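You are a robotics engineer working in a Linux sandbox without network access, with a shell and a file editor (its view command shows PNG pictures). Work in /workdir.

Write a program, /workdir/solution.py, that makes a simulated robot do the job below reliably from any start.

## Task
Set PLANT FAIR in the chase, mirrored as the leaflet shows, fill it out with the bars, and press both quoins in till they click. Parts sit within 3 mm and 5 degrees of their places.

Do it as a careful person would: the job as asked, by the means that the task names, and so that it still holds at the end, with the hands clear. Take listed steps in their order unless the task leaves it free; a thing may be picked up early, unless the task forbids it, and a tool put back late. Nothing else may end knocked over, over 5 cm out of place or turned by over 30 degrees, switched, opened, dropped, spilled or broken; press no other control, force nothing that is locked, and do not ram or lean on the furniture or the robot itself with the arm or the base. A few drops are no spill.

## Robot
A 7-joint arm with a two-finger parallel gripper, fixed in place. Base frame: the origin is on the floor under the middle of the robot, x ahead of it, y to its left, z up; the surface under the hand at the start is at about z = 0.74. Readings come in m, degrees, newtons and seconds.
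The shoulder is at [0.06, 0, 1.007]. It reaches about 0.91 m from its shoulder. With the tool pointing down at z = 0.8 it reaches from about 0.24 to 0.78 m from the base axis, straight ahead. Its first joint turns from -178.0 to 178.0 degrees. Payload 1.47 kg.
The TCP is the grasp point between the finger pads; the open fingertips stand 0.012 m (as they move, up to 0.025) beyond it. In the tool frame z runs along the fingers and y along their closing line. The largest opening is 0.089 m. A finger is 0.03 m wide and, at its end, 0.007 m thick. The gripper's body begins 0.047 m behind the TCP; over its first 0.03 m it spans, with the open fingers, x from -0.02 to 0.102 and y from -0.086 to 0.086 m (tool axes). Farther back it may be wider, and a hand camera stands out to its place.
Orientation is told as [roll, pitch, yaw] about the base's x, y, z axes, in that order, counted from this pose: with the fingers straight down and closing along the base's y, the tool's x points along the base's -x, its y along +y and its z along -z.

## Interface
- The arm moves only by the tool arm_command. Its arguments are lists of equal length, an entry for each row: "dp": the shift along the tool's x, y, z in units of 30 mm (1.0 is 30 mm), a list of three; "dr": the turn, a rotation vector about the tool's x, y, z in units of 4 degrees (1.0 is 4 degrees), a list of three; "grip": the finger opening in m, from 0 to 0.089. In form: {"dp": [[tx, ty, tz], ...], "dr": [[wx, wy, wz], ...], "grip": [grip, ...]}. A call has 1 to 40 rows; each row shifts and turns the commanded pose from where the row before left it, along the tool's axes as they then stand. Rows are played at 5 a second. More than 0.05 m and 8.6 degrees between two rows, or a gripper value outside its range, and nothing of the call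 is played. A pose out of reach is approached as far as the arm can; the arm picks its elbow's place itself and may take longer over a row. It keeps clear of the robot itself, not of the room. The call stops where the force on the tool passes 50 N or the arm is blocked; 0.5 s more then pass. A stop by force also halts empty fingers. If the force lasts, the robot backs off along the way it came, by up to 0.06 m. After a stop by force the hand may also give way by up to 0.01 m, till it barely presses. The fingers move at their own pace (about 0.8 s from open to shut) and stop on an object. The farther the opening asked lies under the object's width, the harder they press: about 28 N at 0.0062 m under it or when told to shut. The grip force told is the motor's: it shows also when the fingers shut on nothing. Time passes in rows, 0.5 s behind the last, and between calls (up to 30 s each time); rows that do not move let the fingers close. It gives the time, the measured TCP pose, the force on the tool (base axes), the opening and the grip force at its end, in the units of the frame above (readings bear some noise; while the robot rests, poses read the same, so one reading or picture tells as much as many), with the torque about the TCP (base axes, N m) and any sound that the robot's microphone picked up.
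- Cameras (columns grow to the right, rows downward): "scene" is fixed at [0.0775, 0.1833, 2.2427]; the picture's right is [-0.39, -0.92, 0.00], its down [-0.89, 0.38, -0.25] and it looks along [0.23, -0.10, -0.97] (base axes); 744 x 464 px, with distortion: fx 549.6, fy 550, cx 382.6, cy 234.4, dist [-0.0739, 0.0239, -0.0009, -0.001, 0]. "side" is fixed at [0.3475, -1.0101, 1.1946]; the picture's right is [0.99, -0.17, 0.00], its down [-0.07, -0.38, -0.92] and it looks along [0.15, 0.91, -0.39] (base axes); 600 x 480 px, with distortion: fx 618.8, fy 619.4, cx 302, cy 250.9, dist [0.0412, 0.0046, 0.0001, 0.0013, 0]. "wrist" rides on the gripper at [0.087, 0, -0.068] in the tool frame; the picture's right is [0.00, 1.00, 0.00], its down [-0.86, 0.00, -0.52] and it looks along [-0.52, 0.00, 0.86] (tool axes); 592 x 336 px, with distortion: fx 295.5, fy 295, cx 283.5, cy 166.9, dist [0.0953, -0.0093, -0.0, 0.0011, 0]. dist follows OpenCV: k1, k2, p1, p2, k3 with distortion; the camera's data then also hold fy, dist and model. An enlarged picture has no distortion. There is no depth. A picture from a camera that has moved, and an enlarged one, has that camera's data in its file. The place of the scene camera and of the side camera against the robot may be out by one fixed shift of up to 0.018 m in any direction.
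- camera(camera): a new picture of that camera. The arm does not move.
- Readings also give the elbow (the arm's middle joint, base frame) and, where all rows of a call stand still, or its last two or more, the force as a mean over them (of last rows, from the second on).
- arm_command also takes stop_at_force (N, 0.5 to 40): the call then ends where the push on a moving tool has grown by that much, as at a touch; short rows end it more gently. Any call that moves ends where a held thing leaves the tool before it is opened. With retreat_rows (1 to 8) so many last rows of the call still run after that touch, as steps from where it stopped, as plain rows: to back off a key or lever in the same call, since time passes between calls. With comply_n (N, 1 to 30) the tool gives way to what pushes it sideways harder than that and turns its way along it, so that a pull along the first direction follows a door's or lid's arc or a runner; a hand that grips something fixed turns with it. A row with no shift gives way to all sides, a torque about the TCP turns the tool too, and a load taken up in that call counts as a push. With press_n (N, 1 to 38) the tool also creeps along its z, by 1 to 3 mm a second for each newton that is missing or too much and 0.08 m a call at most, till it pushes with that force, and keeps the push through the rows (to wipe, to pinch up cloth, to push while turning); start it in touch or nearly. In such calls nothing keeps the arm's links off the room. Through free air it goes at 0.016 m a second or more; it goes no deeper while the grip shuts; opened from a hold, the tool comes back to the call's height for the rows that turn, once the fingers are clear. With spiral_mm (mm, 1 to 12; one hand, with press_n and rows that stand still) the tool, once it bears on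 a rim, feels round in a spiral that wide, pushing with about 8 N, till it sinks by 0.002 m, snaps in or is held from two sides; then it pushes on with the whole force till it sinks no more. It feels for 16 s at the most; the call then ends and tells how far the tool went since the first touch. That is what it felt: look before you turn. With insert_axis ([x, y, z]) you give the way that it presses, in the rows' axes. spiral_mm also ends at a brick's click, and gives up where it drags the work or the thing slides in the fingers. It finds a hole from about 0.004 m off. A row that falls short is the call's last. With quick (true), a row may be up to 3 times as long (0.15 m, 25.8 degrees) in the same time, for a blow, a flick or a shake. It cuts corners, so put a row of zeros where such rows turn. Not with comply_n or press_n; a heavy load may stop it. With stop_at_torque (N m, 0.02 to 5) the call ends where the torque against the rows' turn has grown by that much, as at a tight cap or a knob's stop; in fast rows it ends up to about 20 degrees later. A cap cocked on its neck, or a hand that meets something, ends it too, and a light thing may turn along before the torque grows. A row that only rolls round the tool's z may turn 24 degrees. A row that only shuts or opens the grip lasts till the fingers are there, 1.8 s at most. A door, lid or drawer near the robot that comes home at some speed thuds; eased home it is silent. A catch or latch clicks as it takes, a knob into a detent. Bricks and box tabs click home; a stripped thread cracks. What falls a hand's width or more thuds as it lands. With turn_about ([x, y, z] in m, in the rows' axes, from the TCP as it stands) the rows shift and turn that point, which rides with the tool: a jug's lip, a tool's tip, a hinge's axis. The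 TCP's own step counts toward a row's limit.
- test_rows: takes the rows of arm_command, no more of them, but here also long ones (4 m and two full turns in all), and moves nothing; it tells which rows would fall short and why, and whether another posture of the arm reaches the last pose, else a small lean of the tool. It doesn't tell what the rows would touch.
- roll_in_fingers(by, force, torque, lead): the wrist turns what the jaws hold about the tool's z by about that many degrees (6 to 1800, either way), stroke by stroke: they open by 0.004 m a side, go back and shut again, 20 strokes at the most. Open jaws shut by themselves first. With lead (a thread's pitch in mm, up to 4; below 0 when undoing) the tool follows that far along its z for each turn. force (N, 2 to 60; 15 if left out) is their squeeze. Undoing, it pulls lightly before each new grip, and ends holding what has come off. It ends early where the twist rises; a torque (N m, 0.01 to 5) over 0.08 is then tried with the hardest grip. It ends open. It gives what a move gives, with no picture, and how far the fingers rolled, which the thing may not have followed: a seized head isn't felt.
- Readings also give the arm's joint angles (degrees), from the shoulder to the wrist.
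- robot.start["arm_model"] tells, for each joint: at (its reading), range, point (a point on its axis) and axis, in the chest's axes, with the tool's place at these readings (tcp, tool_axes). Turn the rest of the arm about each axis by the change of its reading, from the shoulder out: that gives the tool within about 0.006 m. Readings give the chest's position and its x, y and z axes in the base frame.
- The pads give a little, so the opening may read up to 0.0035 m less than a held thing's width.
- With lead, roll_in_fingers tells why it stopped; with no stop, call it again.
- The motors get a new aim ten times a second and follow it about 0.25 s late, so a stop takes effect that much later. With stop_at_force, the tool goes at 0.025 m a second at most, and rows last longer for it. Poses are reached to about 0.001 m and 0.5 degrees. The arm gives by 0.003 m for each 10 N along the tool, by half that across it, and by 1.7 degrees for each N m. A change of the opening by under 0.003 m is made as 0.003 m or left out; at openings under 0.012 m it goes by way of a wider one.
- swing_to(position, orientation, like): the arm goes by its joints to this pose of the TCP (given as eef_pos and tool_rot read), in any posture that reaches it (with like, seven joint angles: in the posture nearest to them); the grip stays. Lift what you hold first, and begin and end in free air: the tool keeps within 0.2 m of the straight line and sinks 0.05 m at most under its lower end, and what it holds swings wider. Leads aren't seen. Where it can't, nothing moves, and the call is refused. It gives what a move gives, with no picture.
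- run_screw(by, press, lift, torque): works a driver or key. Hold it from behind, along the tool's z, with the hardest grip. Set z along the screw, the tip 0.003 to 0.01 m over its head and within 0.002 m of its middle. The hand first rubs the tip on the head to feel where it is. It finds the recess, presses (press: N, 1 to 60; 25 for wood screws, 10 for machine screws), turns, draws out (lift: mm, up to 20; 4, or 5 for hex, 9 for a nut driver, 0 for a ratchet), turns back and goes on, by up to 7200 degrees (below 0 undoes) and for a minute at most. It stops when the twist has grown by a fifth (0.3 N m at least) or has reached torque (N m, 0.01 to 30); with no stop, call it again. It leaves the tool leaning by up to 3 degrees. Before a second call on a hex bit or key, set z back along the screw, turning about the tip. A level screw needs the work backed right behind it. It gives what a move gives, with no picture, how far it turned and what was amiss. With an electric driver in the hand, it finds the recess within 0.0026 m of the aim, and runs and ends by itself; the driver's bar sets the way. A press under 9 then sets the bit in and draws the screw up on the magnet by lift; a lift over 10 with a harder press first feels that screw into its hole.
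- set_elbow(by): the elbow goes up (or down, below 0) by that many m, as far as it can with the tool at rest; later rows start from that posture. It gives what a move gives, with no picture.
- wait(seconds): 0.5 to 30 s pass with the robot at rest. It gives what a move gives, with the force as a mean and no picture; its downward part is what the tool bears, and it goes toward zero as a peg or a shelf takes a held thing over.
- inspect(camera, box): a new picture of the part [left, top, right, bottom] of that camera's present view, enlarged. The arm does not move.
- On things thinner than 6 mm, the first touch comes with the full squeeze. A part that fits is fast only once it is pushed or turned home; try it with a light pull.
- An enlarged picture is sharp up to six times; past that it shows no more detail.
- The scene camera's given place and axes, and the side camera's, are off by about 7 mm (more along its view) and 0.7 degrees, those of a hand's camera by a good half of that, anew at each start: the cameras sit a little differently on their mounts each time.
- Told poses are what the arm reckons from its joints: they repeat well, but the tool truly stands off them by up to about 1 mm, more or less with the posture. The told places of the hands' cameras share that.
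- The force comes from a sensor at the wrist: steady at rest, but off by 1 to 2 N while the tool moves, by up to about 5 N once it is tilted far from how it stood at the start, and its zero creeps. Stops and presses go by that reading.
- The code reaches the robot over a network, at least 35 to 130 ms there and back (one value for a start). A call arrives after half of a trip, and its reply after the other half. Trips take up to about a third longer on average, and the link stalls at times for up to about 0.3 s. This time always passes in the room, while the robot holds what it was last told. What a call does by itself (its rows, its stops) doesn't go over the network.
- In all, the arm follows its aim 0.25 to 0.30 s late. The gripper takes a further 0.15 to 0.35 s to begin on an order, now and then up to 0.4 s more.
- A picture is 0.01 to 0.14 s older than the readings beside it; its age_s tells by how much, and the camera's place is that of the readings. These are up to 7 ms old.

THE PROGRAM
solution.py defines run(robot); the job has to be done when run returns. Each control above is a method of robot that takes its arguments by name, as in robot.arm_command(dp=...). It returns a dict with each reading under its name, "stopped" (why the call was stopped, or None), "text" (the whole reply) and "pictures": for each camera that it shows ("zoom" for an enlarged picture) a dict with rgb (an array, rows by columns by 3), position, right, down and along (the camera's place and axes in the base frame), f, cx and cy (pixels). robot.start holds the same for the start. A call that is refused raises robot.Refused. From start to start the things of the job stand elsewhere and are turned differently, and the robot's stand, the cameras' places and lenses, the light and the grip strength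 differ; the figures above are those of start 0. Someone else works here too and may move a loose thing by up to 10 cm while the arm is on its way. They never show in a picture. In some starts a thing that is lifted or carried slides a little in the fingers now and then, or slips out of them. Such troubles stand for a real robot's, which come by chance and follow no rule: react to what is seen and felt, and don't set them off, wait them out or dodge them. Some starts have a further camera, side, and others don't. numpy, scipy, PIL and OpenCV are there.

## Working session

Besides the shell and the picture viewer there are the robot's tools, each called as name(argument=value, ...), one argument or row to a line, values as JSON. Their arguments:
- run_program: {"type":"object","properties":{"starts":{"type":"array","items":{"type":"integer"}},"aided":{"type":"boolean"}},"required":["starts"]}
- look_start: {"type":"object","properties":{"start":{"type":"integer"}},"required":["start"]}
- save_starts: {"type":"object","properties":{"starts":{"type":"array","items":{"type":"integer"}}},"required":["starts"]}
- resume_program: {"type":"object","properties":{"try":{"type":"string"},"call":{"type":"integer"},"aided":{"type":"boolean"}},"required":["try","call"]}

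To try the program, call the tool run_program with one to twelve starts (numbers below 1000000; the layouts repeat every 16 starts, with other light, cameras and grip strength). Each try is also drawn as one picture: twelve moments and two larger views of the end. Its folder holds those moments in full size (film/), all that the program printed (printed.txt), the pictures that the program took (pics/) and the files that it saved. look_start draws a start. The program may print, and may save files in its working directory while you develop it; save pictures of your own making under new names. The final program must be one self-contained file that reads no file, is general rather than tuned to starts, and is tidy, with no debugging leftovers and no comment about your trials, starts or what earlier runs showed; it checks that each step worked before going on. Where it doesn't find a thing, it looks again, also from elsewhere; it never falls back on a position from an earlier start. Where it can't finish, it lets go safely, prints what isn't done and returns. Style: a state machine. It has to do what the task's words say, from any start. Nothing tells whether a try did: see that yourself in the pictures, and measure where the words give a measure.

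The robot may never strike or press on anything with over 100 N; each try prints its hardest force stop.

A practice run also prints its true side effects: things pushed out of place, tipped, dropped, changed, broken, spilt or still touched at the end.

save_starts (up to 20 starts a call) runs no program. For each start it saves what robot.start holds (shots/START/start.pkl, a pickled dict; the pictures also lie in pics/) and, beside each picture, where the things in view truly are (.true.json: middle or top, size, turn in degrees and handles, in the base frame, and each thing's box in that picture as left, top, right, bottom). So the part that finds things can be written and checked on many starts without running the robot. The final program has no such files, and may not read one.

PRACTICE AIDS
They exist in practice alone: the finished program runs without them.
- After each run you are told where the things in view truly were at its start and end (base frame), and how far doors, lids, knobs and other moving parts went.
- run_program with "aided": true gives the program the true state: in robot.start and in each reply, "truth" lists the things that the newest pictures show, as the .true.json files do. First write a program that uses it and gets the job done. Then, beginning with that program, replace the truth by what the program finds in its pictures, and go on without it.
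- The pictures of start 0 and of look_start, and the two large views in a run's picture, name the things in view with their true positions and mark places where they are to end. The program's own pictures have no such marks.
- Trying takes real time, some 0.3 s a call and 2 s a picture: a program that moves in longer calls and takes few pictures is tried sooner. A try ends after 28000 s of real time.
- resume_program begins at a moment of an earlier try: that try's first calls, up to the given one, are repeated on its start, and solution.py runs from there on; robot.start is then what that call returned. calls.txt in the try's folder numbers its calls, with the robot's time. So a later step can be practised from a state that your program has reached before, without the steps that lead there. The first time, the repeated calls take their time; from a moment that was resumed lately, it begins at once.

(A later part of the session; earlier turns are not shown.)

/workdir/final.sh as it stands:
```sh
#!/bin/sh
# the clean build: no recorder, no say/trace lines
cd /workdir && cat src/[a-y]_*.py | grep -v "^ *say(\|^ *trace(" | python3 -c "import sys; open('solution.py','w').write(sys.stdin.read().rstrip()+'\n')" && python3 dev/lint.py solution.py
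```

```bash
cd /workdir && ./final.sh && sed -n 1,420p solution.py
```

```text
1662 lines
undefined self top
"""Sets the forme PLANT FAIR in the chase and locks it up with the two quoins.

Lengths are in mm and angles in degrees; a pose is a 4 x 4 matrix in the robot's base frame.
"""
import functools
import itertools
from dataclasses import dataclass, field, replace

import cv2
import numpy as np
from scipy.optimize import least_squares
from scipy.spatial.transform import Rotation


# ---------------------------------------------------------------------------------- geometry

def frame(shift=(0, 0, 0), turn=(0, 0, 0)):
    """The pose with this shift and this rotation vector."""
    pose = np.eye(4)
    pose[:3, :3] = cv2.Rodrigues(np.radians(np.array(turn, float)))[0]
    pose[:3, 3] = shift
    return pose


def flat(x, y, z=0.0, yaw=0.0):
    return frame((x, y, z), (0, 0, yaw))


def inverse(pose):
    return np.linalg.inv(pose)


def apply(pose, points):
    return np.asarray(points, float) @ pose[:3, :3].T + pose[:3, 3]


def turn_of(pose):
    return Rotation.from_matrix(pose[:3, :3]).as_rotvec(degrees=True)


def angle_between(a, b):
    return np.linalg.norm(turn_of(inverse(a) @ b))


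def angle_of(vector):
    return np.degrees(np.arctan2(vector[1], vector[0]))


def yaw_of(pose):
    return angle_of(pose[:2, 0])


def heading(angle):
    return np.array([np.cos(np.radians(angle)), np.sin(np.radians(angle)), 0.0])


def wrap(angle, period=360):
    return (angle + period / 2) % period - period / 2


def rectangle(x0, x1, y0, y1):
    return np.array([(x0, y0), (x1, y0), (x1, y1), (x0, y1)], float)


def corners(low, high):
    return np.array(list(itertools.product(*zip(low, high))), float)


# ------------------------------------------------------------------------------------ shapes

UP = np.array([0.0, 0.0, 1.0])


def rim(outline, z, upper, spacing):
    """Edge samples along an outline that has the material on its left.

    A sample holds a point, the edge's direction and the normals of the faces that show it.
    """
    samples = []
    for a, b in zip(outline, np.roll(outline, -1, axis=0)):
        length = np.linalg.norm(b - a)
        along = np.append(b - a, 0) / length
        out = np.cross(along, UP)
        count = int(np.clip(length / spacing, 1, 14))
        for t in (np.arange(count) + 1) / (count + 1):
            samples.append([np.append(a + t * (b - a), z), along, out, UP if upper else out])
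    return np.array(samples)


def box_edges(low, high):
    samples = []
    for along, u, v in ((0, 1, 2), (1, 2, 0), (2, 0, 1)):
        count = int(np.clip((high[along] - low[along]) / 2, 4, 14))
        for su, sv, t in itertools.product((0, 1), (0, 1), np.linspace(0.12, 0.88, count)):
            share = np.empty(3)
            share[[along, u, v]] = t, su, sv
            axes = np.eye(3)
            samples.append([low + share * (high - low), axes[along], axes[u] * (2 * su - 1), axes[v] * (2 * sv - 1)])
    return np.array(samples)


def outlines(*texts):
    return [np.array(text.split(), float).reshape(-1, 2) for text in texts]


def flower():
    petal = ((-30, 5.6), (-17, 7.5), (-7, 8.8), (7, 8.8), (17, 7.5))
    bloom = np.array([r * heading(30 + 60 * k + a)[:2] for k in range(6) for a, r in petal])
    diamond = np.array([(4.1, 0), (0, 4.5), (-4.1, 0), (0, -4.5)])
    return [bloom, diamond + (0, 13.95), diamond - (0, 13.95)]


# The mirrored faces of the type, upright, as (right, up); counters run clockwise.
GLYPHS = {
    'T': outlines('-11.6 18.6 -11.6 11.4 -3.4 11.4 -3.4 -18.6 3.4 -18.6 3.4 11.4 11.6 11.4 11.6 18.6'),
    'N': outlines('-13.5 18.6 -13.5 -18.6 -5.6 -18.6 6.7 5.3 6.7 -18.6 13.5 -18.6 13.5 18.6 5.6 18.6 '
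                  '-6.7 -5.3 -6.7 18.6'),
    'A': outlines('-4.2 18.6 -14.5 -18.6 -7.3 -18.6 -5.2 -11.4 5.2 -11.4 7.3 -18.6 14.5 -18.6 4.2 18.6',
                  '0 7.3 3.5 -5.1 -3.5 -5.1'),
    'L': outlines('9.5 18.6 2.7 18.6 2.7 -11.6 -9.5 -11.6 -9.5 -18.6 9.5 -18.6'),
    'P': outlines('12 18.6 -2 18.6 -7.5 16.8 -11 12.6 -12 7 -11 1.4 -7.5 -2.8 -2 -4.5 5.2 -4.5 5.2 -18.6 12 -18.6',
                  '5.2 11.7 5.2 2.4 -2.6 2.4 -5.2 5 -5.2 9.1 -2.6 11.7'),
    'R': outlines('12.6 18.6 -2.5 18.6 -8.2 16.8 -11.6 12.6 -12.6 7 -11.7 1.6 -9 -2.4 -5.3 -4.4 -12.3 -18.6 '
                  '-5.1 -18.6 2.1 -4.5 5.6 -4.5 5.6 -18.6 12.6 -18.6',
                  '5.6 11.8 5.6 2.4 -3.2 2.4 -5.8 5 -5.8 9.2 -3.2 11.8'),
    'I': outlines('-3.7 18.6 -3.7 -18.6 3.7 -18.6 3.7 18.6'),
    'F': outlines('10.1 18.6 -10.1 18.6 -10.1 11.6 3.2 11.6 3.2 3.2 -6.9 3.2 -6.9 -3.7 3.2 -3.7 3.2 -18.6 10.1 -18.6'),
    'E': outlines('10.5 18.6 -10.5 18.6 -10.5 11.6 3.6 11.6 3.6 3.4 -7.3 3.4 -7.3 -3.4 3.6 -3.4 3.6 -11.6 '
                  '-10.5 -11.6 -10.5 -18.6 10.5 -18.6'),
    'flower': flower(),
}
TYPE_WIDTHS = {'T': 27, 'N': 31, 'A': 33, 'L': 23, 'P': 28, 'R': 29, 'I': 14, 'F': 24, 'E': 25, 'flower': 21}
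TYPE_LENGTH, TYPE_BODY, TYPE_HIGH = 42, 20.0, 23.3
BAR_HIGH, QUOIN_HIGH = 16.8, 21.0
PLAY = 0.4          # a part is this much smaller than its cell in the forme


@dataclass(eq=False)
class Shape:
    """A part as it rests: z points up from the middle of its foot."""
    name: str
    colour: str
    boxes: np.ndarray           # lowest and highest corner of the body, which the fingers hold, and of what is on it
    edges: np.ndarray
    solid: int = 1              # so many of the boxes hide what is behind them
    two_way: bool = True        # the same after half a turn
    upright: np.ndarray = None  # the next quarter turn toward its foot, if it has fallen over

    def __post_init__(self):
        self.size, self.middle = np.ptp(self.boxes[0], axis=0), self.boxes[0].mean(axis=0)
        self.extent = np.array([self.boxes[:, 0].min(axis=0), self.boxes[:, 1].max(axis=0)])

    def toppled(self, turn):
        """The same part after this turn off its foot."""
        pose = frame(turn=turn)
        pose[:3, 3] = -apply(pose, self.middle) * (1, 1, 0) - apply(pose, self.extent)[:, 2].min() * UP
        edges = self.edges @ pose[:3, :3].T
        edges[:, 0] += pose[:3, 3]
        return replace(self, boxes=np.sort(apply(pose, self.boxes), axis=1), edges=edges, two_way=False,
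                       upright=-90 * np.sign(turn))

    def from_above(self):
        """Only what shows of it between its neighbours in the chase."""
        return replace(self, edges=self.edges[self.edges[:, 0, 2] > self.size[2] - 0.1])


def box(length, width, z0, z1):
    return np.array([(-length / 2, -width / 2, z0), (length / 2, width / 2, z1)])


def block(name):
    length, width = TYPE_LENGTH - PLAY, TYPE_WIDTHS[name] - PLAY
    body, face = box(length, width, 0, TYPE_BODY), box(length - 4.4, width - 4, TYPE_BODY, TYPE_HIGH)
    edges = [rim(outline[:, ::-1] * (1, -1), z, z == TYPE_HIGH, 2.5) for outline in GLYPHS[name] for z in face[:, 2]]
    return Shape(name, 'wood', np.array([body, face]), np.concatenate([box_edges(*body)] + edges),
                 two_way=name in ('N', 'I', 'flower'))


def bar(name, colour, length, width):
    body = box(length - PLAY, width - PLAY, 0, BAR_HIGH)
    return Shape(name, colour, body[None], box_edges(*body))


def quoin(name, length):
    boxes = np.array([box(length, 15.8, 0, 15.9), box(33, 11, 15.9, QUOIN_HIGH)])
    return Shape(name, 'brass', boxes, np.concatenate([box_edges(*each) for each in boxes]), solid=2)


def oddment(length, width):
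    """Something small that wasn't recognised."""
    return Shape('oddment', '', box(length, width, 0, 40)[None], None)


SHAPES = {shape.name: shape for shape in [block(name) for name in GLYPHS] + [
    bar('long metal bar', 'metal', 184, 25), bar('short metal bar', 'metal', 114, 25),
    bar('reglet', 'red', 142, 13), bar('long wooden bar', 'wood', 142, 17), bar('short wooden bar', 'wood', 114, 17),
    quoin('long quoin', 78.8), quoin('short quoin', 52.8)]}


def resting(shape):
    """The ways in which a part can lie that can be told apart."""
    turns = {'brass': [(90, 0, 0), (180, 0, 0)], 'metal': [(90, 0, 0)], 'red': [(90, 0, 0)], 'wood': []}[shape.colour]
    if shape.name in GLYPHS:
        turns = [(90, 0, 0), (-90, 0, 0), (180, 0, 0), (0, 90, 0), (0, -90, 0)]
    return [shape] + [shape.toppled(turn) for turn in turns]


RESTING = {name: resting(shape) for name, shape in SHAPES.items()}

# The chase: x points to its head and y to its left, from the middle of its bed.
HEAD, SIDE, WALL, NOTCH, FOOT_NOTCH, SIDE_NOTCH = 70.15, 92.63, 26.05, 17.0, 40.4, 27.4
BED_HIGH, WALL_HIGH = 8.1, 16.1
OPENING = np.array([
    (HEAD, SIDE), (HEAD, -SIDE), (SIDE_NOTCH, -SIDE), (SIDE_NOTCH, -SIDE - NOTCH), (-SIDE_NOTCH, -SIDE - NOTCH),
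    (-SIDE_NOTCH, -SIDE), (-HEAD, -SIDE), (-HEAD, -FOOT_NOTCH), (-HEAD - NOTCH, -FOOT_NOTCH),
    (-HEAD - NOTCH, FOOT_NOTCH), (-HEAD, FOOT_NOTCH), (-HEAD, SIDE)])
OUTSIDE = rectangle(-HEAD - WALL, HEAD + WALL, -SIDE - WALL, SIDE + WALL)
PLATE, CLAMPS = rectangle(-105, 105, -131, 131), rectangle(-12, 12, -152, 152)
LABEL = rectangle(76.2, 90.6, -25.15, 25.15)
CHASE = Shape('chase', 'metal', box(*np.ptp(PLATE, axis=0), -BED_HIGH, WALL_HIGH)[None], solid=0, edges=np.concatenate(
    [rim(outline, z, z > 0, 5) for outline in (OPENING, OUTSIDE) for z in (0, WALL_HIGH)]
    + [rim(LABEL, WALL_HIGH, True, 3)]))
LEAFLET_SLOPE = 1.75


# ------------------------------------------------------------------------------------ vision

class View:
    """One picture of the wrist camera; mount corrects the camera's told pose."""

    def __init__(self, picture, mount):
        self.rgb = picture['rgb'].astype(np.float32)
        self.focal, self.centre = picture['f'], np.array([picture['cx'], picture['cy']])
        self.told = frame(1000 * np.array(picture['position']))
        self.told[:3, :3] = Rotation.from_matrix(
            np.column_stack([picture['right'], picture['down'], picture['along']])).as_matrix()
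        self.pose = self.told @ mount
        smooth = 130 * np.log(cv2.GaussianBlur(self.rgb, (0, 0), 0.7) + 15)
        self.slopes = [cv2.Sobel(smooth, -1, dx, 1 - dx, scale=1 / 8) for dx in (1, 0)]

    def project(self, points):
        seen = apply(inverse(self.pose), points)
        return self.centre + self.focal * seen[..., :2] / np.maximum(seen[..., 2:], 1)

    def shows(self, pixels, margin=2):
        return np.all((pixels >= margin) & (pixels < np.array(self.rgb.shape[1::-1]) - 1 - margin), axis=-1)

    def silhouette(self, parts):
        drawn = np.zeros(self.rgb.shape[:2], np.uint8)
        for part in parts:
            for each in part.shape.boxes:
                pixels = self.project(apply(part.pose, corners(*each)))
                if self.shows(pixels, -150).all():
                    cv2.fillConvexPoly(drawn, cv2.convexHull(np.rint(16 * pixels).astype(np.int32)), 1, shift=4)
        return drawn

    def edge_profiles(self, pixels, normals, steps):
        """How surely an edge crosses each normal at each of these steps along it."""
        at = pixels[:, None] + normals[:, None] * steps[:, None]
        slope = sum(sample(self.slopes[k], at, cv2.INTER_CUBIC) * normals[:, k, None, None] for k in (0, 1))
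        strength = np.linalg.norm(slope, axis=-1)
        peak = (strength > np.roll(strength, 1, 1)) & (strength >= np.roll(strength, -1, 1)) & self.shows(at)
        peak[:, [0, -1]] = False
        return (peak * strength ** 2 / (strength ** 2 + 6.0 ** 2)).astype(np.float32)


def sample(image, pixels, how=cv2.INTER_LINEAR):
    return cv2.remap(image, pixels.astype(np.float32), None, how, borderMode=cv2.BORDER_REPLICATE)


def facing(view, shape, pose):
    """The edge samples that are turned to the camera, not hidden, and lie in its picture."""
    edges = shape.edges
    sight = apply(inverse(pose), view.pose[:3, 3]) - edges[:, 0]
    sight /= np.linalg.norm(sight, axis=1, keepdims=True)
    shown = np.einsum('nkd,nd->nk', edges[:, 2:], sight).max(axis=1) > 0.1
    for low, high in shape.boxes[:shape.solid]:
        enters, leaves = np.sort([(side - edges[:, 0]) / sight for side in (low + 0.1, high - 0.1)], axis=0)
        shown &= leaves.min(axis=1) < np.maximum(enters.max(axis=1), 0)
    return edges[shown & view.shows(view.project(apply(pose, edges[:, 0])), 4)]


def across_edges(view, edges, pose):
    """Where these edge samples lie in the picture, and their normals there."""
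    pixels = view.project(apply(pose, edges[:, 0]))
    normals = (view.project(apply(pose, edges[:, 0] + edges[:, 1])) - pixels) @ [[0, 1], [-1, 0]]
    return pixels, normals / np.linalg.norm(normals, axis=1, keepdims=True)


def edge_support(views, shape, pose):
    """The directions of the model's edge samples that face the cameras, and how surely the pictures show each."""
    directions, support = [np.zeros((0, 3))], [np.zeros(0)]
    for view in views:
        seen = facing(view, shape, pose)
        if len(seen):
            near = max(1.5, 0.9 * view.focal / np.linalg.norm(view.pose[:3, 3] - pose[:3, 3]))
            directions.append(seen[:, 1])
            profiles = view.edge_profiles(*across_edges(view, seen, pose), np.linspace(-near, near, 13))
            support.append(profiles.max(axis=1))
    return np.concatenate(directions), np.concatenate(support)


def agreement(views, shape, pose, axes=(0, 1)):
    """The share of a model's lengthwise or of its crosswise edges that the pictures show, whichever is less."""
    directions, support = edge_support(views, shape, pose)
    groups = [np.abs(directions[:, axis]) > 0.7 for axis in axes]
    return min(support[group].mean() if group.sum() >= 4 else 0.0 for group in groups)


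def evidence(views, part):
    return np.sum(edge_support(views, part.shape, part.pose)[1] - 0.6) / 50


def fit_edges(views, shape, pose, spread):
    """Moves a model within about spread (shift and turn, in its own axes) onto the pictures' edges.

    Returns the pose and the share of the model's edges that the pictures show there.
    """
    random = np.random.default_rng(0)
    spread = np.array(spread, float)
    pitch, score = 0.25, 0.0
    for scale in (1, 0.3, 0.1):
        marks = [(view, seen[:, 0], *across_edges(view, seen, pose))
                 for view in views for seen in [facing(view, shape, pose)] if len(seen) >= 20]
        if not marks:
            return pose, 0.0
        steps = 0.01 * scale * np.diag(spread)
        gains = np.array([edge_misses(marks, shifted(pose, shape, step)) for step in steps]) / 0.01
        half = int((2.5 * np.linalg.norm(gains, axis=0).max() + 4) / pitch)
        peaks = np.concatenate([view.edge_profiles(pixels, normals, pitch * np.arange(-half, half + 1))
                                for view, _, pixels, normals in marks])
        mean, scatter = np.zeros(6), np.eye(6)
        for _ in range(8):
            tries = random.multivariate_normal(mean, scatter, 1500 if scale == 1 else 400)
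            offsets = tries @ gains
            blur = max(0.7, 0.2 * offsets.std(axis=0).mean()) / pitch
            support = np.minimum(cv2.GaussianBlur(peaks, (0, 1), blur) * blur * np.sqrt(2 * np.pi), 1)
            columns = np.clip(np.rint(offsets / pitch).astype(int) + half, 0, 2 * half)
            scores = support[np.arange(len(peaks)), columns].mean(axis=1)
            best = np.argsort(scores - 0.002 * scale * np.sum(tries ** 2, axis=1))[-30:]
            mean, scatter, score = tries[best].mean(axis=0), 1.5 * np.cov(tries[best].T), scores[best].mean()
        pose = shifted(pose, shape, mean * scale * spread)
    return pose, score


def as_seen(view, shape, pose):
    """The shape with just those edge samples that this view shows, each moved onto its edge in the picture."""
    edges, steps = facing(view, shape, pose), np.linspace(-3.5, 3.5, 29)
    pixels, normals = across_edges(view, edges, pose)
    peaks, seen = view.edge_profiles(pixels, normals, steps), inverse(view.pose) @ pose
    shifts = steps[peaks.argmax(axis=1)] * apply(seen, edges[:, 0])[:, 2] / view.focal
    edges[:, 0] += shifts[:, None] * normals @ seen[:2, :3]
    return replace(shape, edges=edges[peaks.max(axis=1) > 0.4], solid=0)


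def shifted(pose, shape, step):
    """The pose after a shift and a turn about the shape's middle."""
    return pose @ frame(shape.middle + step[:3], step[3:]) @ frame(-shape.middle)


def edge_misses(marks, pose):
    """How far, at this pose, each edge sample lies beside the pixel that marks it."""
    return np.concatenate([np.sum((view.project(apply(pose, points)) - pixels) * normals, axis=1)
                           for view, points, pixels, normals in marks])


def resect(views, chase, spread):
    """The camera's seat on the hand and the chase's pose that agree best with these views; None if one fails."""
    marks = []
    for view in views:
        pose, score = fit_edges([view], CHASE, chase, spread)
        if score < 0.5:
            return None
        seen = facing(view, CHASE, pose)
        marks.append((view, seen[:, 0], *across_edges(view, seen, pose)))

    def poses(x):
        return frame(x[:3], x[3:6]), chase @ flat(x[6], x[7], 0, x[8])

    def misses(x):
        mount, pose = poses(x)
        for view in views:
            view.pose = view.told @ mount
        return edge_misses(marks, pose)
    x = least_squares(misses, np.zeros(9)).x
    return poses(x)


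@dataclass(eq=False)
class Part:
    shape: Shape
    pose: np.ndarray

    def footprint(self, margin=0.0):
        (x0, y0, _), (x1, y1, _) = self.shape.extent + [[-margin], [margin]]
        return apply(self.pose, np.c_[rectangle(x0, x1, y0, y1), np.full(4, self.shape.middle[2])])

    def area(self, margin):
        """Points all over the footprint."""
        corner, along, _, across = self.footprint(margin)
        shares = np.linspace(0, 1, 30)[:, None, None]
        return corner + shares * (along - corner) + shares.swapaxes(0, 1) * (across - corner)

    def middle(self):
        return apply(self.pose, self.shape.middle)

    def top(self):
        return apply(self.pose, corners(*self.shape.extent))[:, 2].max()

    def bottom(self):
        return apply(self.pose, corners(*self.shape.extent))[:, 2].min()

    def lean(self):
        return np.degrees(np.arccos(min(self.pose[2, 2], 1)))

    def level(self):
        return self.top() - self.bottom() < self.shape.extent[1, 2] + 3.5

    def covers(self, points, margin):
        """Which of these points lie in it or under it."""
```

```bash
cd /workdir && sed -n 420,780p solution.py
```

```text
        """Which of these points lie in it or under it."""
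        local, (low, high) = apply(inverse(self.pose), points), self.shape.extent
        return np.all(local < high + margin, axis=1) & np.all(local[:, :2] > low[:2] - margin, axis=1)

    def distance(self, point):
        return np.linalg.norm(self.pose[:2, 3] - point[:2])

    def turn_to(self, pose):
        return wrap(yaw_of(pose) - yaw_of(self.pose), 180 if self.shape.two_way else 360)


# Maps of the table have one cell for each square millimetre; rows run along x, columns along y.
MAP_CORNER, MAP_SIZE = np.array([150, -750]), (900, 1500)


def paint(image, polygon, value):
    cells = (np.asarray(polygon)[:, :2] - MAP_CORNER)[:, ::-1]
    cv2.fillPoly(image, [np.rint(cells * 16).astype(np.int32)], value, shift=4)


def under(image, points):
    cells = np.clip(np.rint(points[..., :2] - MAP_CORNER).astype(int), 0, np.array(MAP_SIZE) - 1)
    return image[cells[..., 0], cells[..., 1]]


def relief(fixtures, parts, table):
    """A map of how high the fixtures and these parts stand over the table."""
    heights = np.zeros_like(fixtures)
    for part in sorted(parts, key=Part.top):
        paint(heights, part.footprint(), part.top() - table)
    return np.maximum(heights, fixtures)


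def morph(mask, operation, size):
    disc = cv2.getStructuringElement(cv2.MORPH_ELLIPSE, (size, size))
    return cv2.morphologyEx(mask.astype(np.uint8), operation, disc)


def patches(mask, least):
    """The middle, length, width and yaw of each patch in a map."""
    for contour in cv2.findContours(mask.astype(np.uint8), cv2.RETR_EXTERNAL, cv2.CHAIN_APPROX_SIMPLE)[0]:
        if cv2.contourArea(contour) >= least:
            middle, (a, b), yaw = cv2.minAreaRect(contour[:, 0, ::-1] + MAP_CORNER.astype(np.int32))
            yield (np.array(middle), a, b, yaw) if a >= b else (np.array(middle), b, a, yaw + 90)


def tint_of(rgb):
    return np.log((rgb[..., ::2] + 4) / (rgb[..., 1:2] + 4))


def colour_masks(rgb, grey):
    """Sorts pixels by colour; grey is the tint that this camera gives to a grey thing."""
    red, blue = np.moveaxis(tint_of(rgb) - grey, -1, 0)
    depth, hue = np.hypot(red, blue), np.degrees(np.arctan2(-blue, red))
    table = (red < -0.045) & (red + blue < -0.11)
    return {'table': table, 'metal': ~table & (depth < 0.1), 'red': (depth > 0.2) & (np.abs(hue) < 30),
            'wood': (depth > 0.12) & (hue >= 30) & (hue < 70), 'brass': (depth > 0.2) & (hue >= 70) & (hue < 105)}


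def silhouette_match(view, part, grey):
    """How well the part's silhouette agrees with what hides the table there."""
    drawn = view.silhouette([part])
    near = morph(drawn, cv2.MORPH_DILATE, 17) > 0
    hidden = ~colour_masks(cv2.blur(view.rgb, (3, 3))[near], grey)['table']
    return np.sum(hidden & drawn[near]) / max(np.sum(hidden | drawn[near]), 1)


def identify(view, shapes, pose, spread, grey):
    """Which of these shapes lies at about this pose, either way round, and how."""
    fits = [Part(shape, fit_edges([view], shape, pose @ flat(0, 0, 0, turn), spread)[0])
            for shape in shapes for turn in ((0,) if shape.two_way else (0, 180))]
    return max(fits, key=lambda part: evidence([view], part) + 3 * silhouette_match(view, part, grey))


def type_template(name):
    """Where the top of a block shows wood, with a rim of 2 mm around it."""
    fine, size = 4, np.array([TYPE_LENGTH, TYPE_WIDTHS[name]]) + 4
    image = np.zeros(size * fine, np.float32)
    image[2 * fine:-2 * fine, 2 * fine:-2 * fine] = 1
    cv2.fillPoly(image, [np.rint((outline * (-1, 1) + size[::-1] / 2) * fine - 0.5).astype(np.int32)
                         for outline in GLYPHS[name]], 0)
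    return cv2.GaussianBlur(cv2.resize(image, tuple(size[::-1]), interpolation=cv2.INTER_AREA), (0, 0), 0.7)


TEMPLATES = {name: type_template(name) for name in GLYPHS}


def read_type(warmth, around):
    """For each letter: how well it matches in a picture of red less blue that is centred on around, and where."""
    for name, template in TEMPLATES.items():
        match = cv2.matchTemplate(warmth, template, cv2.TM_CCOEFF_NORMED)
        cell = np.unravel_index(match.argmax(), match.shape)
        yield match[cell], Part(SHAPES[name], around @ flat(*(cell - (np.array(match.shape) - 1) / 2)))


def square(half, z=0.0):
    steps = np.arange(-half, half + 1.0)
    return np.stack(np.meshgrid(steps, steps, z, indexing='ij'), axis=-1)[:, :, 0]


def leaflet_ramp(patch):
    """A map of how high the leaflet stands; it leans back from the straight front edge of this patch."""
    columns = np.flatnonzero(patch.any(axis=0))
    front = patch.argmax(axis=0)[columns]
    slope = np.median(front[40:] - front[:-40]) / 40
    offsets = front - slope * columns
    edge = np.abs(offsets - np.median(offsets)) < 15
    x, y = np.indices(MAP_SIZE, np.float32)
    behind, along = x - slope * y - np.percentile(offsets[edge], 20), y + slope * x
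    ends = (columns + slope * front)[edge]
    inside = (behind > 0) & (along > ends.min() - 5) & (along < ends.max() + 5)
    return np.float32(inside * (LEAFLET_SLOPE * behind + 10))


class Survey:
    """The table as these views show it from above, at the height of the parts' tops."""

    def __init__(self, views, table, grey=None):
        self.views, self.table = views, table
        cells = np.moveaxis(np.indices(MAP_SIZE, np.float32), 0, -1) + MAP_CORNER
        points = np.dstack([cells, np.full(MAP_SIZE, table + TYPE_BODY)])
        self.rgb = np.zeros(MAP_SIZE + (3,), np.float32)
        nearest, layers = np.full(MAP_SIZE, np.inf), []
        for view in views:
            pixels = view.project(points)
            seen, rgb = view.shows(pixels), sample(view.rgb, pixels)
            distance = np.where(seen, np.linalg.norm(cells - view.pose[:2, 3], axis=-1), np.inf)
            self.rgb[distance < nearest] = rgb[distance < nearest]
            nearest = np.minimum(nearest, distance)
            layers.append((seen, cv2.blur(rgb, (3, 3))[seen]))
        self.seen = np.isfinite(nearest)
        self.grey = np.median(tint_of(self.rgb[self.seen]), axis=0) + 0.12 if grey is None else grey
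        covered = self.seen.copy()
        for seen, rgb in layers:
            covered[seen] &= ~colour_masks(rgb, self.grey)['table']
        self.covered = morph(morph(covered, cv2.MORPH_CLOSE, 3), cv2.MORPH_OPEN, 5)

    def find_chase(self):
        """Roughly where the chase is, or None."""
        depth = cv2.distanceTransform(morph(self.covered, cv2.MORPH_CLOSE, 7), cv2.DIST_L2, 5)
        for middle, length, width, yaw in patches(depth > 60, 4000):
            if abs(length + 120 - np.ptp(PLATE[:, 1])) < 30 and abs(width + 120 - np.ptp(PLATE[:, 0])) < 30:
                return flat(*middle, self.table + BED_HIGH, wrap(yaw + 90, 180))
        return None

    def best_view(self, part):
        def rank(view):
            whole = view.shows(view.project(apply(part.pose, corners(*part.shape.extent))), 6).mean()
            return whole, -part.distance(view.pose[:, 3])
        return max(self.views, key=rank)

    def find_parts(self, chase):
        """The parts that lie on the table."""
        free = self.covered.copy()
        for outline in (PLATE, CLAMPS):
            paint(free, apply(chase, np.c_[outline + 3 * np.sign(outline), np.zeros(4)]), 0)
        core = cv2.distanceTransform(free, cv2.DIST_L2, 5) > 40
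        free &= cv2.distanceTransform(np.uint8(~core), cv2.DIST_L2, 5) > 43
        masks = colour_masks(cv2.blur(self.rgb, (3, 3)), self.grey)
        parts = []
        for find in (self.find_bars, self.find_type, self.find_bars):
            for part in find(masks, free):
                parts.append(part)
                paint(free, part.footprint(4), 0)
        return parts

    def find_bars(self, masks, free):
        parts = []
        for colour in ('wood', 'metal', 'red', 'brass'):
            mask = morph(morph(masks[colour] & free, cv2.MORPH_CLOSE, 3), cv2.MORPH_OPEN, 7)
            for middle, length, width, yaw in patches(mask, 400):
                pose = flat(*middle, self.table, yaw)
                shapes = [shape for name in SHAPES if name not in GLYPHS for shape in RESTING[name]
                          if shape.colour == colour and abs(shape.size[0] + 3 - length) < 13 and width < 45]
                if shapes:
                    view = self.best_view(Part(shapes[0], pose))
                    part = identify(view, shapes, pose, (3, 3, 0, 0, 0, 2), self.grey)
                    if edge_support([view], part.shape, part.pose)[1].mean() > 0.62:
                        parts.append(part)
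        return parts

    def find_type(self, masks, free):
        warmth = self.rgb[..., ::2] @ np.float32(np.exp(-self.grey) * (1, -1))
        matches = []
        for middle, length, _, _ in patches(morph(masks['wood'] & free, cv2.MORPH_CLOSE, 15) & free, 250):
            for yaw in range(0, 360, 5):
                around = flat(*middle, self.table, yaw)
                cells = apply(around, square(max(length // 2 + 8, 30)))[..., :2] - MAP_CORNER
                matches += read_type(sample(warmth, cells[..., ::-1]), around)
        tried, fits, parts = [], [], []
        for match, part in sorted(matches, key=lambda found: -found[0]):
            rivals = [other for other in tried if other.distance(part.pose[:, 3]) < 15]
            if match > 0.55 and len(rivals) < 4 and not any(
                    other.shape is part.shape and abs(other.turn_to(part.pose)) < 25 for other in rivals):
                tried.append(part)
                pose, score = fit_edges([self.best_view(part)], part.shape, part.pose, (1, 1, 0, 0, 0, 2))
                fits.append((match + score, Part(part.shape, pose)))
        for score, part in sorted(fits, key=lambda fit: -fit[0]):
            if score > 1.3 and all(other.distance(part.pose[:, 3]) > 15 for other in parts):
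                parts.append(part)
        return parts

    def fixtures(self, chase, parts):
        """A map of how high the chase and the large things stand over the table, and the small things left over."""
        rest = self.covered.copy()
        for outline in [apply(chase, np.c_[o + 8 * np.sign(o), np.zeros(4)]) for o in (PLATE, CLAMPS)] + \
                [part.footprint(12) for part in parts]:
            paint(rest, outline, 0)
        rest = morph(rest, cv2.MORPH_OPEN, 7)
        heights, oddments = np.where(self.seen, 0, 40).astype(np.float32), []
        count, labels, stats, _ = cv2.connectedComponentsWithStats(rest)
        for k in range(1, count):
            thing, (_, front, wide, _, area) = labels == k, stats[k]
            if area < 5500:
                oddments += [Part(oddment(length, width), flat(*middle, self.table, yaw))
                             for middle, length, width, yaw in patches(thing, 0)]
            elif area > 15000 and wide > 200 and front + MAP_CORNER[0] > chase[0, 3]:
                ramp = leaflet_ramp(thing)
                heights = np.where(ramp > 0, ramp, np.maximum(heights, 40 * thing))
            else:
                heights[thing] = np.maximum(heights[thing], 40)
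        for outline, height in ((PLATE, BED_HIGH), (CLAMPS, BED_HIGH + WALL_HIGH),
                                (OUTSIDE, BED_HIGH + WALL_HIGH), (OPENING, BED_HIGH)):
            paint(heights, apply(chase, np.c_[outline, np.zeros(len(outline))]), height)
        return heights, oddments


def changes(view, earlier, chase):
    """Where a view of the chase differs by more than a shadow from one that was taken from the same place."""
    plane = apply(chase, np.c_[PLATE, np.full(4, WALL_HIGH)])
    warp = cv2.getPerspectiveTransform(np.float32(earlier.project(plane)), np.float32(view.project(plane)))
    before = cv2.warpPerspective(earlier.rgb, warp, view.rgb.shape[1::-1], borderMode=cv2.BORDER_REPLICATE)
    now, before = (np.dstack([tint_of(rgb), np.log(rgb.mean(axis=-1) + 15)])
                   for rgb in (cv2.blur(view.rgb, (3, 3)), cv2.blur(before, (3, 3))))
    before += np.median(now - before, axis=(0, 1))
    return np.any((now > cv2.dilate(before, None) + (0.1, 0.1, 0.08))
                  | (now < cv2.erode(before, None) - (0.1, 0.1, 0.4)), axis=-1)


def additions(view, known, colour, grey):
    """Where a view shows what these known things don't explain, if a part of this colour is among them."""
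    alike, others = (morph(view.silhouette([part for part in known if (part.shape.colour == colour) == same]),
                           cv2.MORPH_DILATE, 5) > 0 for same in (True, False))
    return ~alike & (~others | colour_masks(cv2.blur(view.rgb, (3, 3)), grey)[colour])


def likelihood(view, new, colour, grey):
    """From -1 to 1: how well each pixel suits a part of this colour that wasn't there before."""
    masks = colour_masks(cv2.blur(view.rgb, (3, 3)), grey)
    both = morph(morph(new & masks[colour], cv2.MORPH_OPEN, 2), cv2.MORPH_CLOSE, 13) > 0
    cue = np.select([masks['table'], both, new, masks[colour]], [-1, 1, 0.3, -0.1], -0.5)
    return np.pad(cv2.GaussianBlur(np.float32(cue[1:-1, 1:-1]), (0, 0), 1), 1)


def leeway(shape, shift, turn, level):
    """A spread for fits, with less turn about the short axes of a long part; a level part keeps its height."""
    turns = turn * np.minimum(1, 55 / np.maximum(np.roll(shape.size, 1), np.roll(shape.size, 2)))
    return np.r_[shift * np.ones(3), turns] * ((1, 1, 0, 0, 0, 1) if level else 1)


def fit_silhouette(views, cues, shape, pose, spread):
    """Moves a shape's body till it covers the most of these likelihoods; returns that area and the pose."""
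    points, normals = [], []
    for axis, side in itertools.product(range(3), (-0.5, 0.5)):
        counts = np.where(np.arange(3) == axis, 1, np.clip(shape.size // 4, 4, 14)).astype(int)
        shares = (np.array(list(np.ndindex(*counts))) + 0.5) / counts - 0.5 + side * np.eye(3)[axis]
        points.append(shares * shape.size)
        normals += [2 * side * np.eye(3)[axis] * np.prod(shape.size) / shape.size[axis] / len(shares)] * len(shares)
    points, normals = np.concatenate(points), np.array(normals)
    centred, random = pose @ frame(shape.middle), np.random.default_rng(0)
    mean, scatter = np.zeros(6), np.eye(6)
    for _ in range(10):
        tries = random.multivariate_normal(mean, scatter, 250)
        turns = centred[:3, :3] @ Rotation.from_rotvec(tries[:, 3:] * spread[3:], degrees=True).as_matrix()
        middles = apply(centred, tries[:, :3] * spread[:3])
        areas = -2 * np.sum(tries ** 2, axis=1)
        for view, cue in zip(views, cues):
            sight = view.pose[:3, 3] - middles
            shown = np.einsum('nij,ni->nj', turns, sight / np.linalg.norm(sight, axis=1, keepdims=True)) @ normals.T
            pixels = view.project(points @ turns.swapaxes(1, 2) + middles[:, None])
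            areas += np.sum(np.maximum(shown, 0) * sample(cue, pixels), axis=1) / len(views)
        best = np.argsort(areas)[-25:]
        mean, scatter = tries[best].mean(axis=0), 1.5 * np.cov(tries[best].T)
    return areas[best].mean(), shifted(pose, shape, mean * spread)


def lump(views, cues, near, ground):
    """The middle and the yaw of the likeliest lump near a point of the table that all views show, or None."""
    steps = np.arange(-135, 136, 3)
    cells = near + np.stack(np.meshgrid(steps, steps, np.arange(4, 50, 5), indexing='ij'), axis=-1)
    sheet = cells.reshape(len(steps), -1, 3)
    filled = np.min([sample(cue, view.project(sheet)) for view, cue in zip(views, cues)], axis=0)
    filled = np.maximum(filled, 0).reshape(cells.shape[:3]) ** 2 * (under(ground, cells) < cells[..., 2] - near[2] + 25)
    plan = morph(morph(filled.sum(axis=-1) > 1, cv2.MORPH_OPEN, 2), cv2.MORPH_CLOSE, 5)
    count, labels = cv2.connectedComponents(plan)
    if count < 2:
        return None
    nearness = np.exp(-np.sum((cells - near) ** 2, axis=-1) / (2 * 70 ** 2))
    lumps = (filled * (labels == k)[..., None] for k in range(1, count))
    weights = max(lumps, key=lambda each: np.sum(each * nearness)).ravel()
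    points = cells.reshape(-1, 3)
    return (np.average(points, axis=0, weights=weights),
            angle_of(np.linalg.eigh(np.cov(points[:, :2].T, aweights=weights))[1][:, 1]))


def polished(views, part, level):
    """The best of the fits that start near the best one so far."""
    random, shape = np.random.default_rng(0), part.shape
    for scale in np.linspace(2, 0.5, 8 if level else 24):
        spread = scale * leeway(shape, 1.2 + shape.size / 70, 5, level)
        start = shifted(part.pose, shape, spread * random.normal(size=6))
        part = max(part, Part(shape, fit_edges(views, shape, start, spread)[0]), key=lambda fit: evidence(views, fit))
    return part


def settled(views, part, ground, table):
    """The part set level on what lies under it, if it was seen about so."""
    floor = table + under(ground, part.area(-3)).max()
    if not part.level() or abs(part.pose[2, 3] - floor) > 4:
        return part
    pose = flat(*part.pose[:2, 3], floor, yaw_of(part.pose))
    return Part(part.shape, fit_edges(views, part.shape, pose, leeway(part.shape, 0.7, 1, level=True))[0])


def locate(views, cues, name, near, ground):
    """How the part of this name lies near a point of the table, level on the ground or not; None if it isn't seen."""
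    found = lump(views, cues, near, ground)
    if found is None:
        return None
    (middle, yaw), fits = found, []
    for level, enough in ((True, 0.85), (False, 0.7)):
        rough = []
        for shape in RESTING[name]:
            foot = near[2] + under(ground, middle) if level else middle[2] - shape.middle[2]
            for turn in range(0, 180 if shape.two_way else 360, 45 if name in GLYPHS else 180):
                start = flat(*middle[:2], foot, yaw + turn)
                area, pose = fit_silhouette(views, cues, shape, start, leeway(shape, 3 + shape.size / 10, 15, level))
                if all(other is not shape or angle_between(known, pose) >= 5 for _, known, other in rough):
                    rough.append((area, pose, shape))
        most = max(max(area for area, _, _ in rough), 200)

        def rank(fit):
            return evidence(views, fit[0]) + 3 * fit[1] / max(most, 1200) + 0.3 * fit[2] - fit[0].lean() / 100
        finer = [(Part(shape, fit_edges(views, shape, pose, leeway(shape, 2, 5, level))[0]), area, level)
                 for area, pose, shape in rough if area > 0.75 * most]
        fits += [(polished(views, part, level), area, level) for part, area, _ in sorted(finer, key=rank)[-3:]]
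        if fits:
            part = max(fits, key=rank)[0]
            support = edge_support(views, part.shape, part.pose)[1]
            if support.sum() > enough * len(support):
                return settled(views, part, ground, near[2])
    return None


# --------------------------------------------------------------------------------------- arm

SHOULDER = np.array([60.0, 0.0, 1007.0])
ARM_LENGTH, WRIST_BACK, WRIST_ASIDE = 648.8, 246.8, 76.0
OPEN, FINGER_WIDE = 89.0, 30.0
FINGER_BACK = ((6.6, 0), (6.6, 8), (13.2, 8.3), (13.2, 16), (14, 24), (16, 28), (26, 42))    # (thick, from the tip)
LENS = np.array([87.0, 0.0, -68.0])
```

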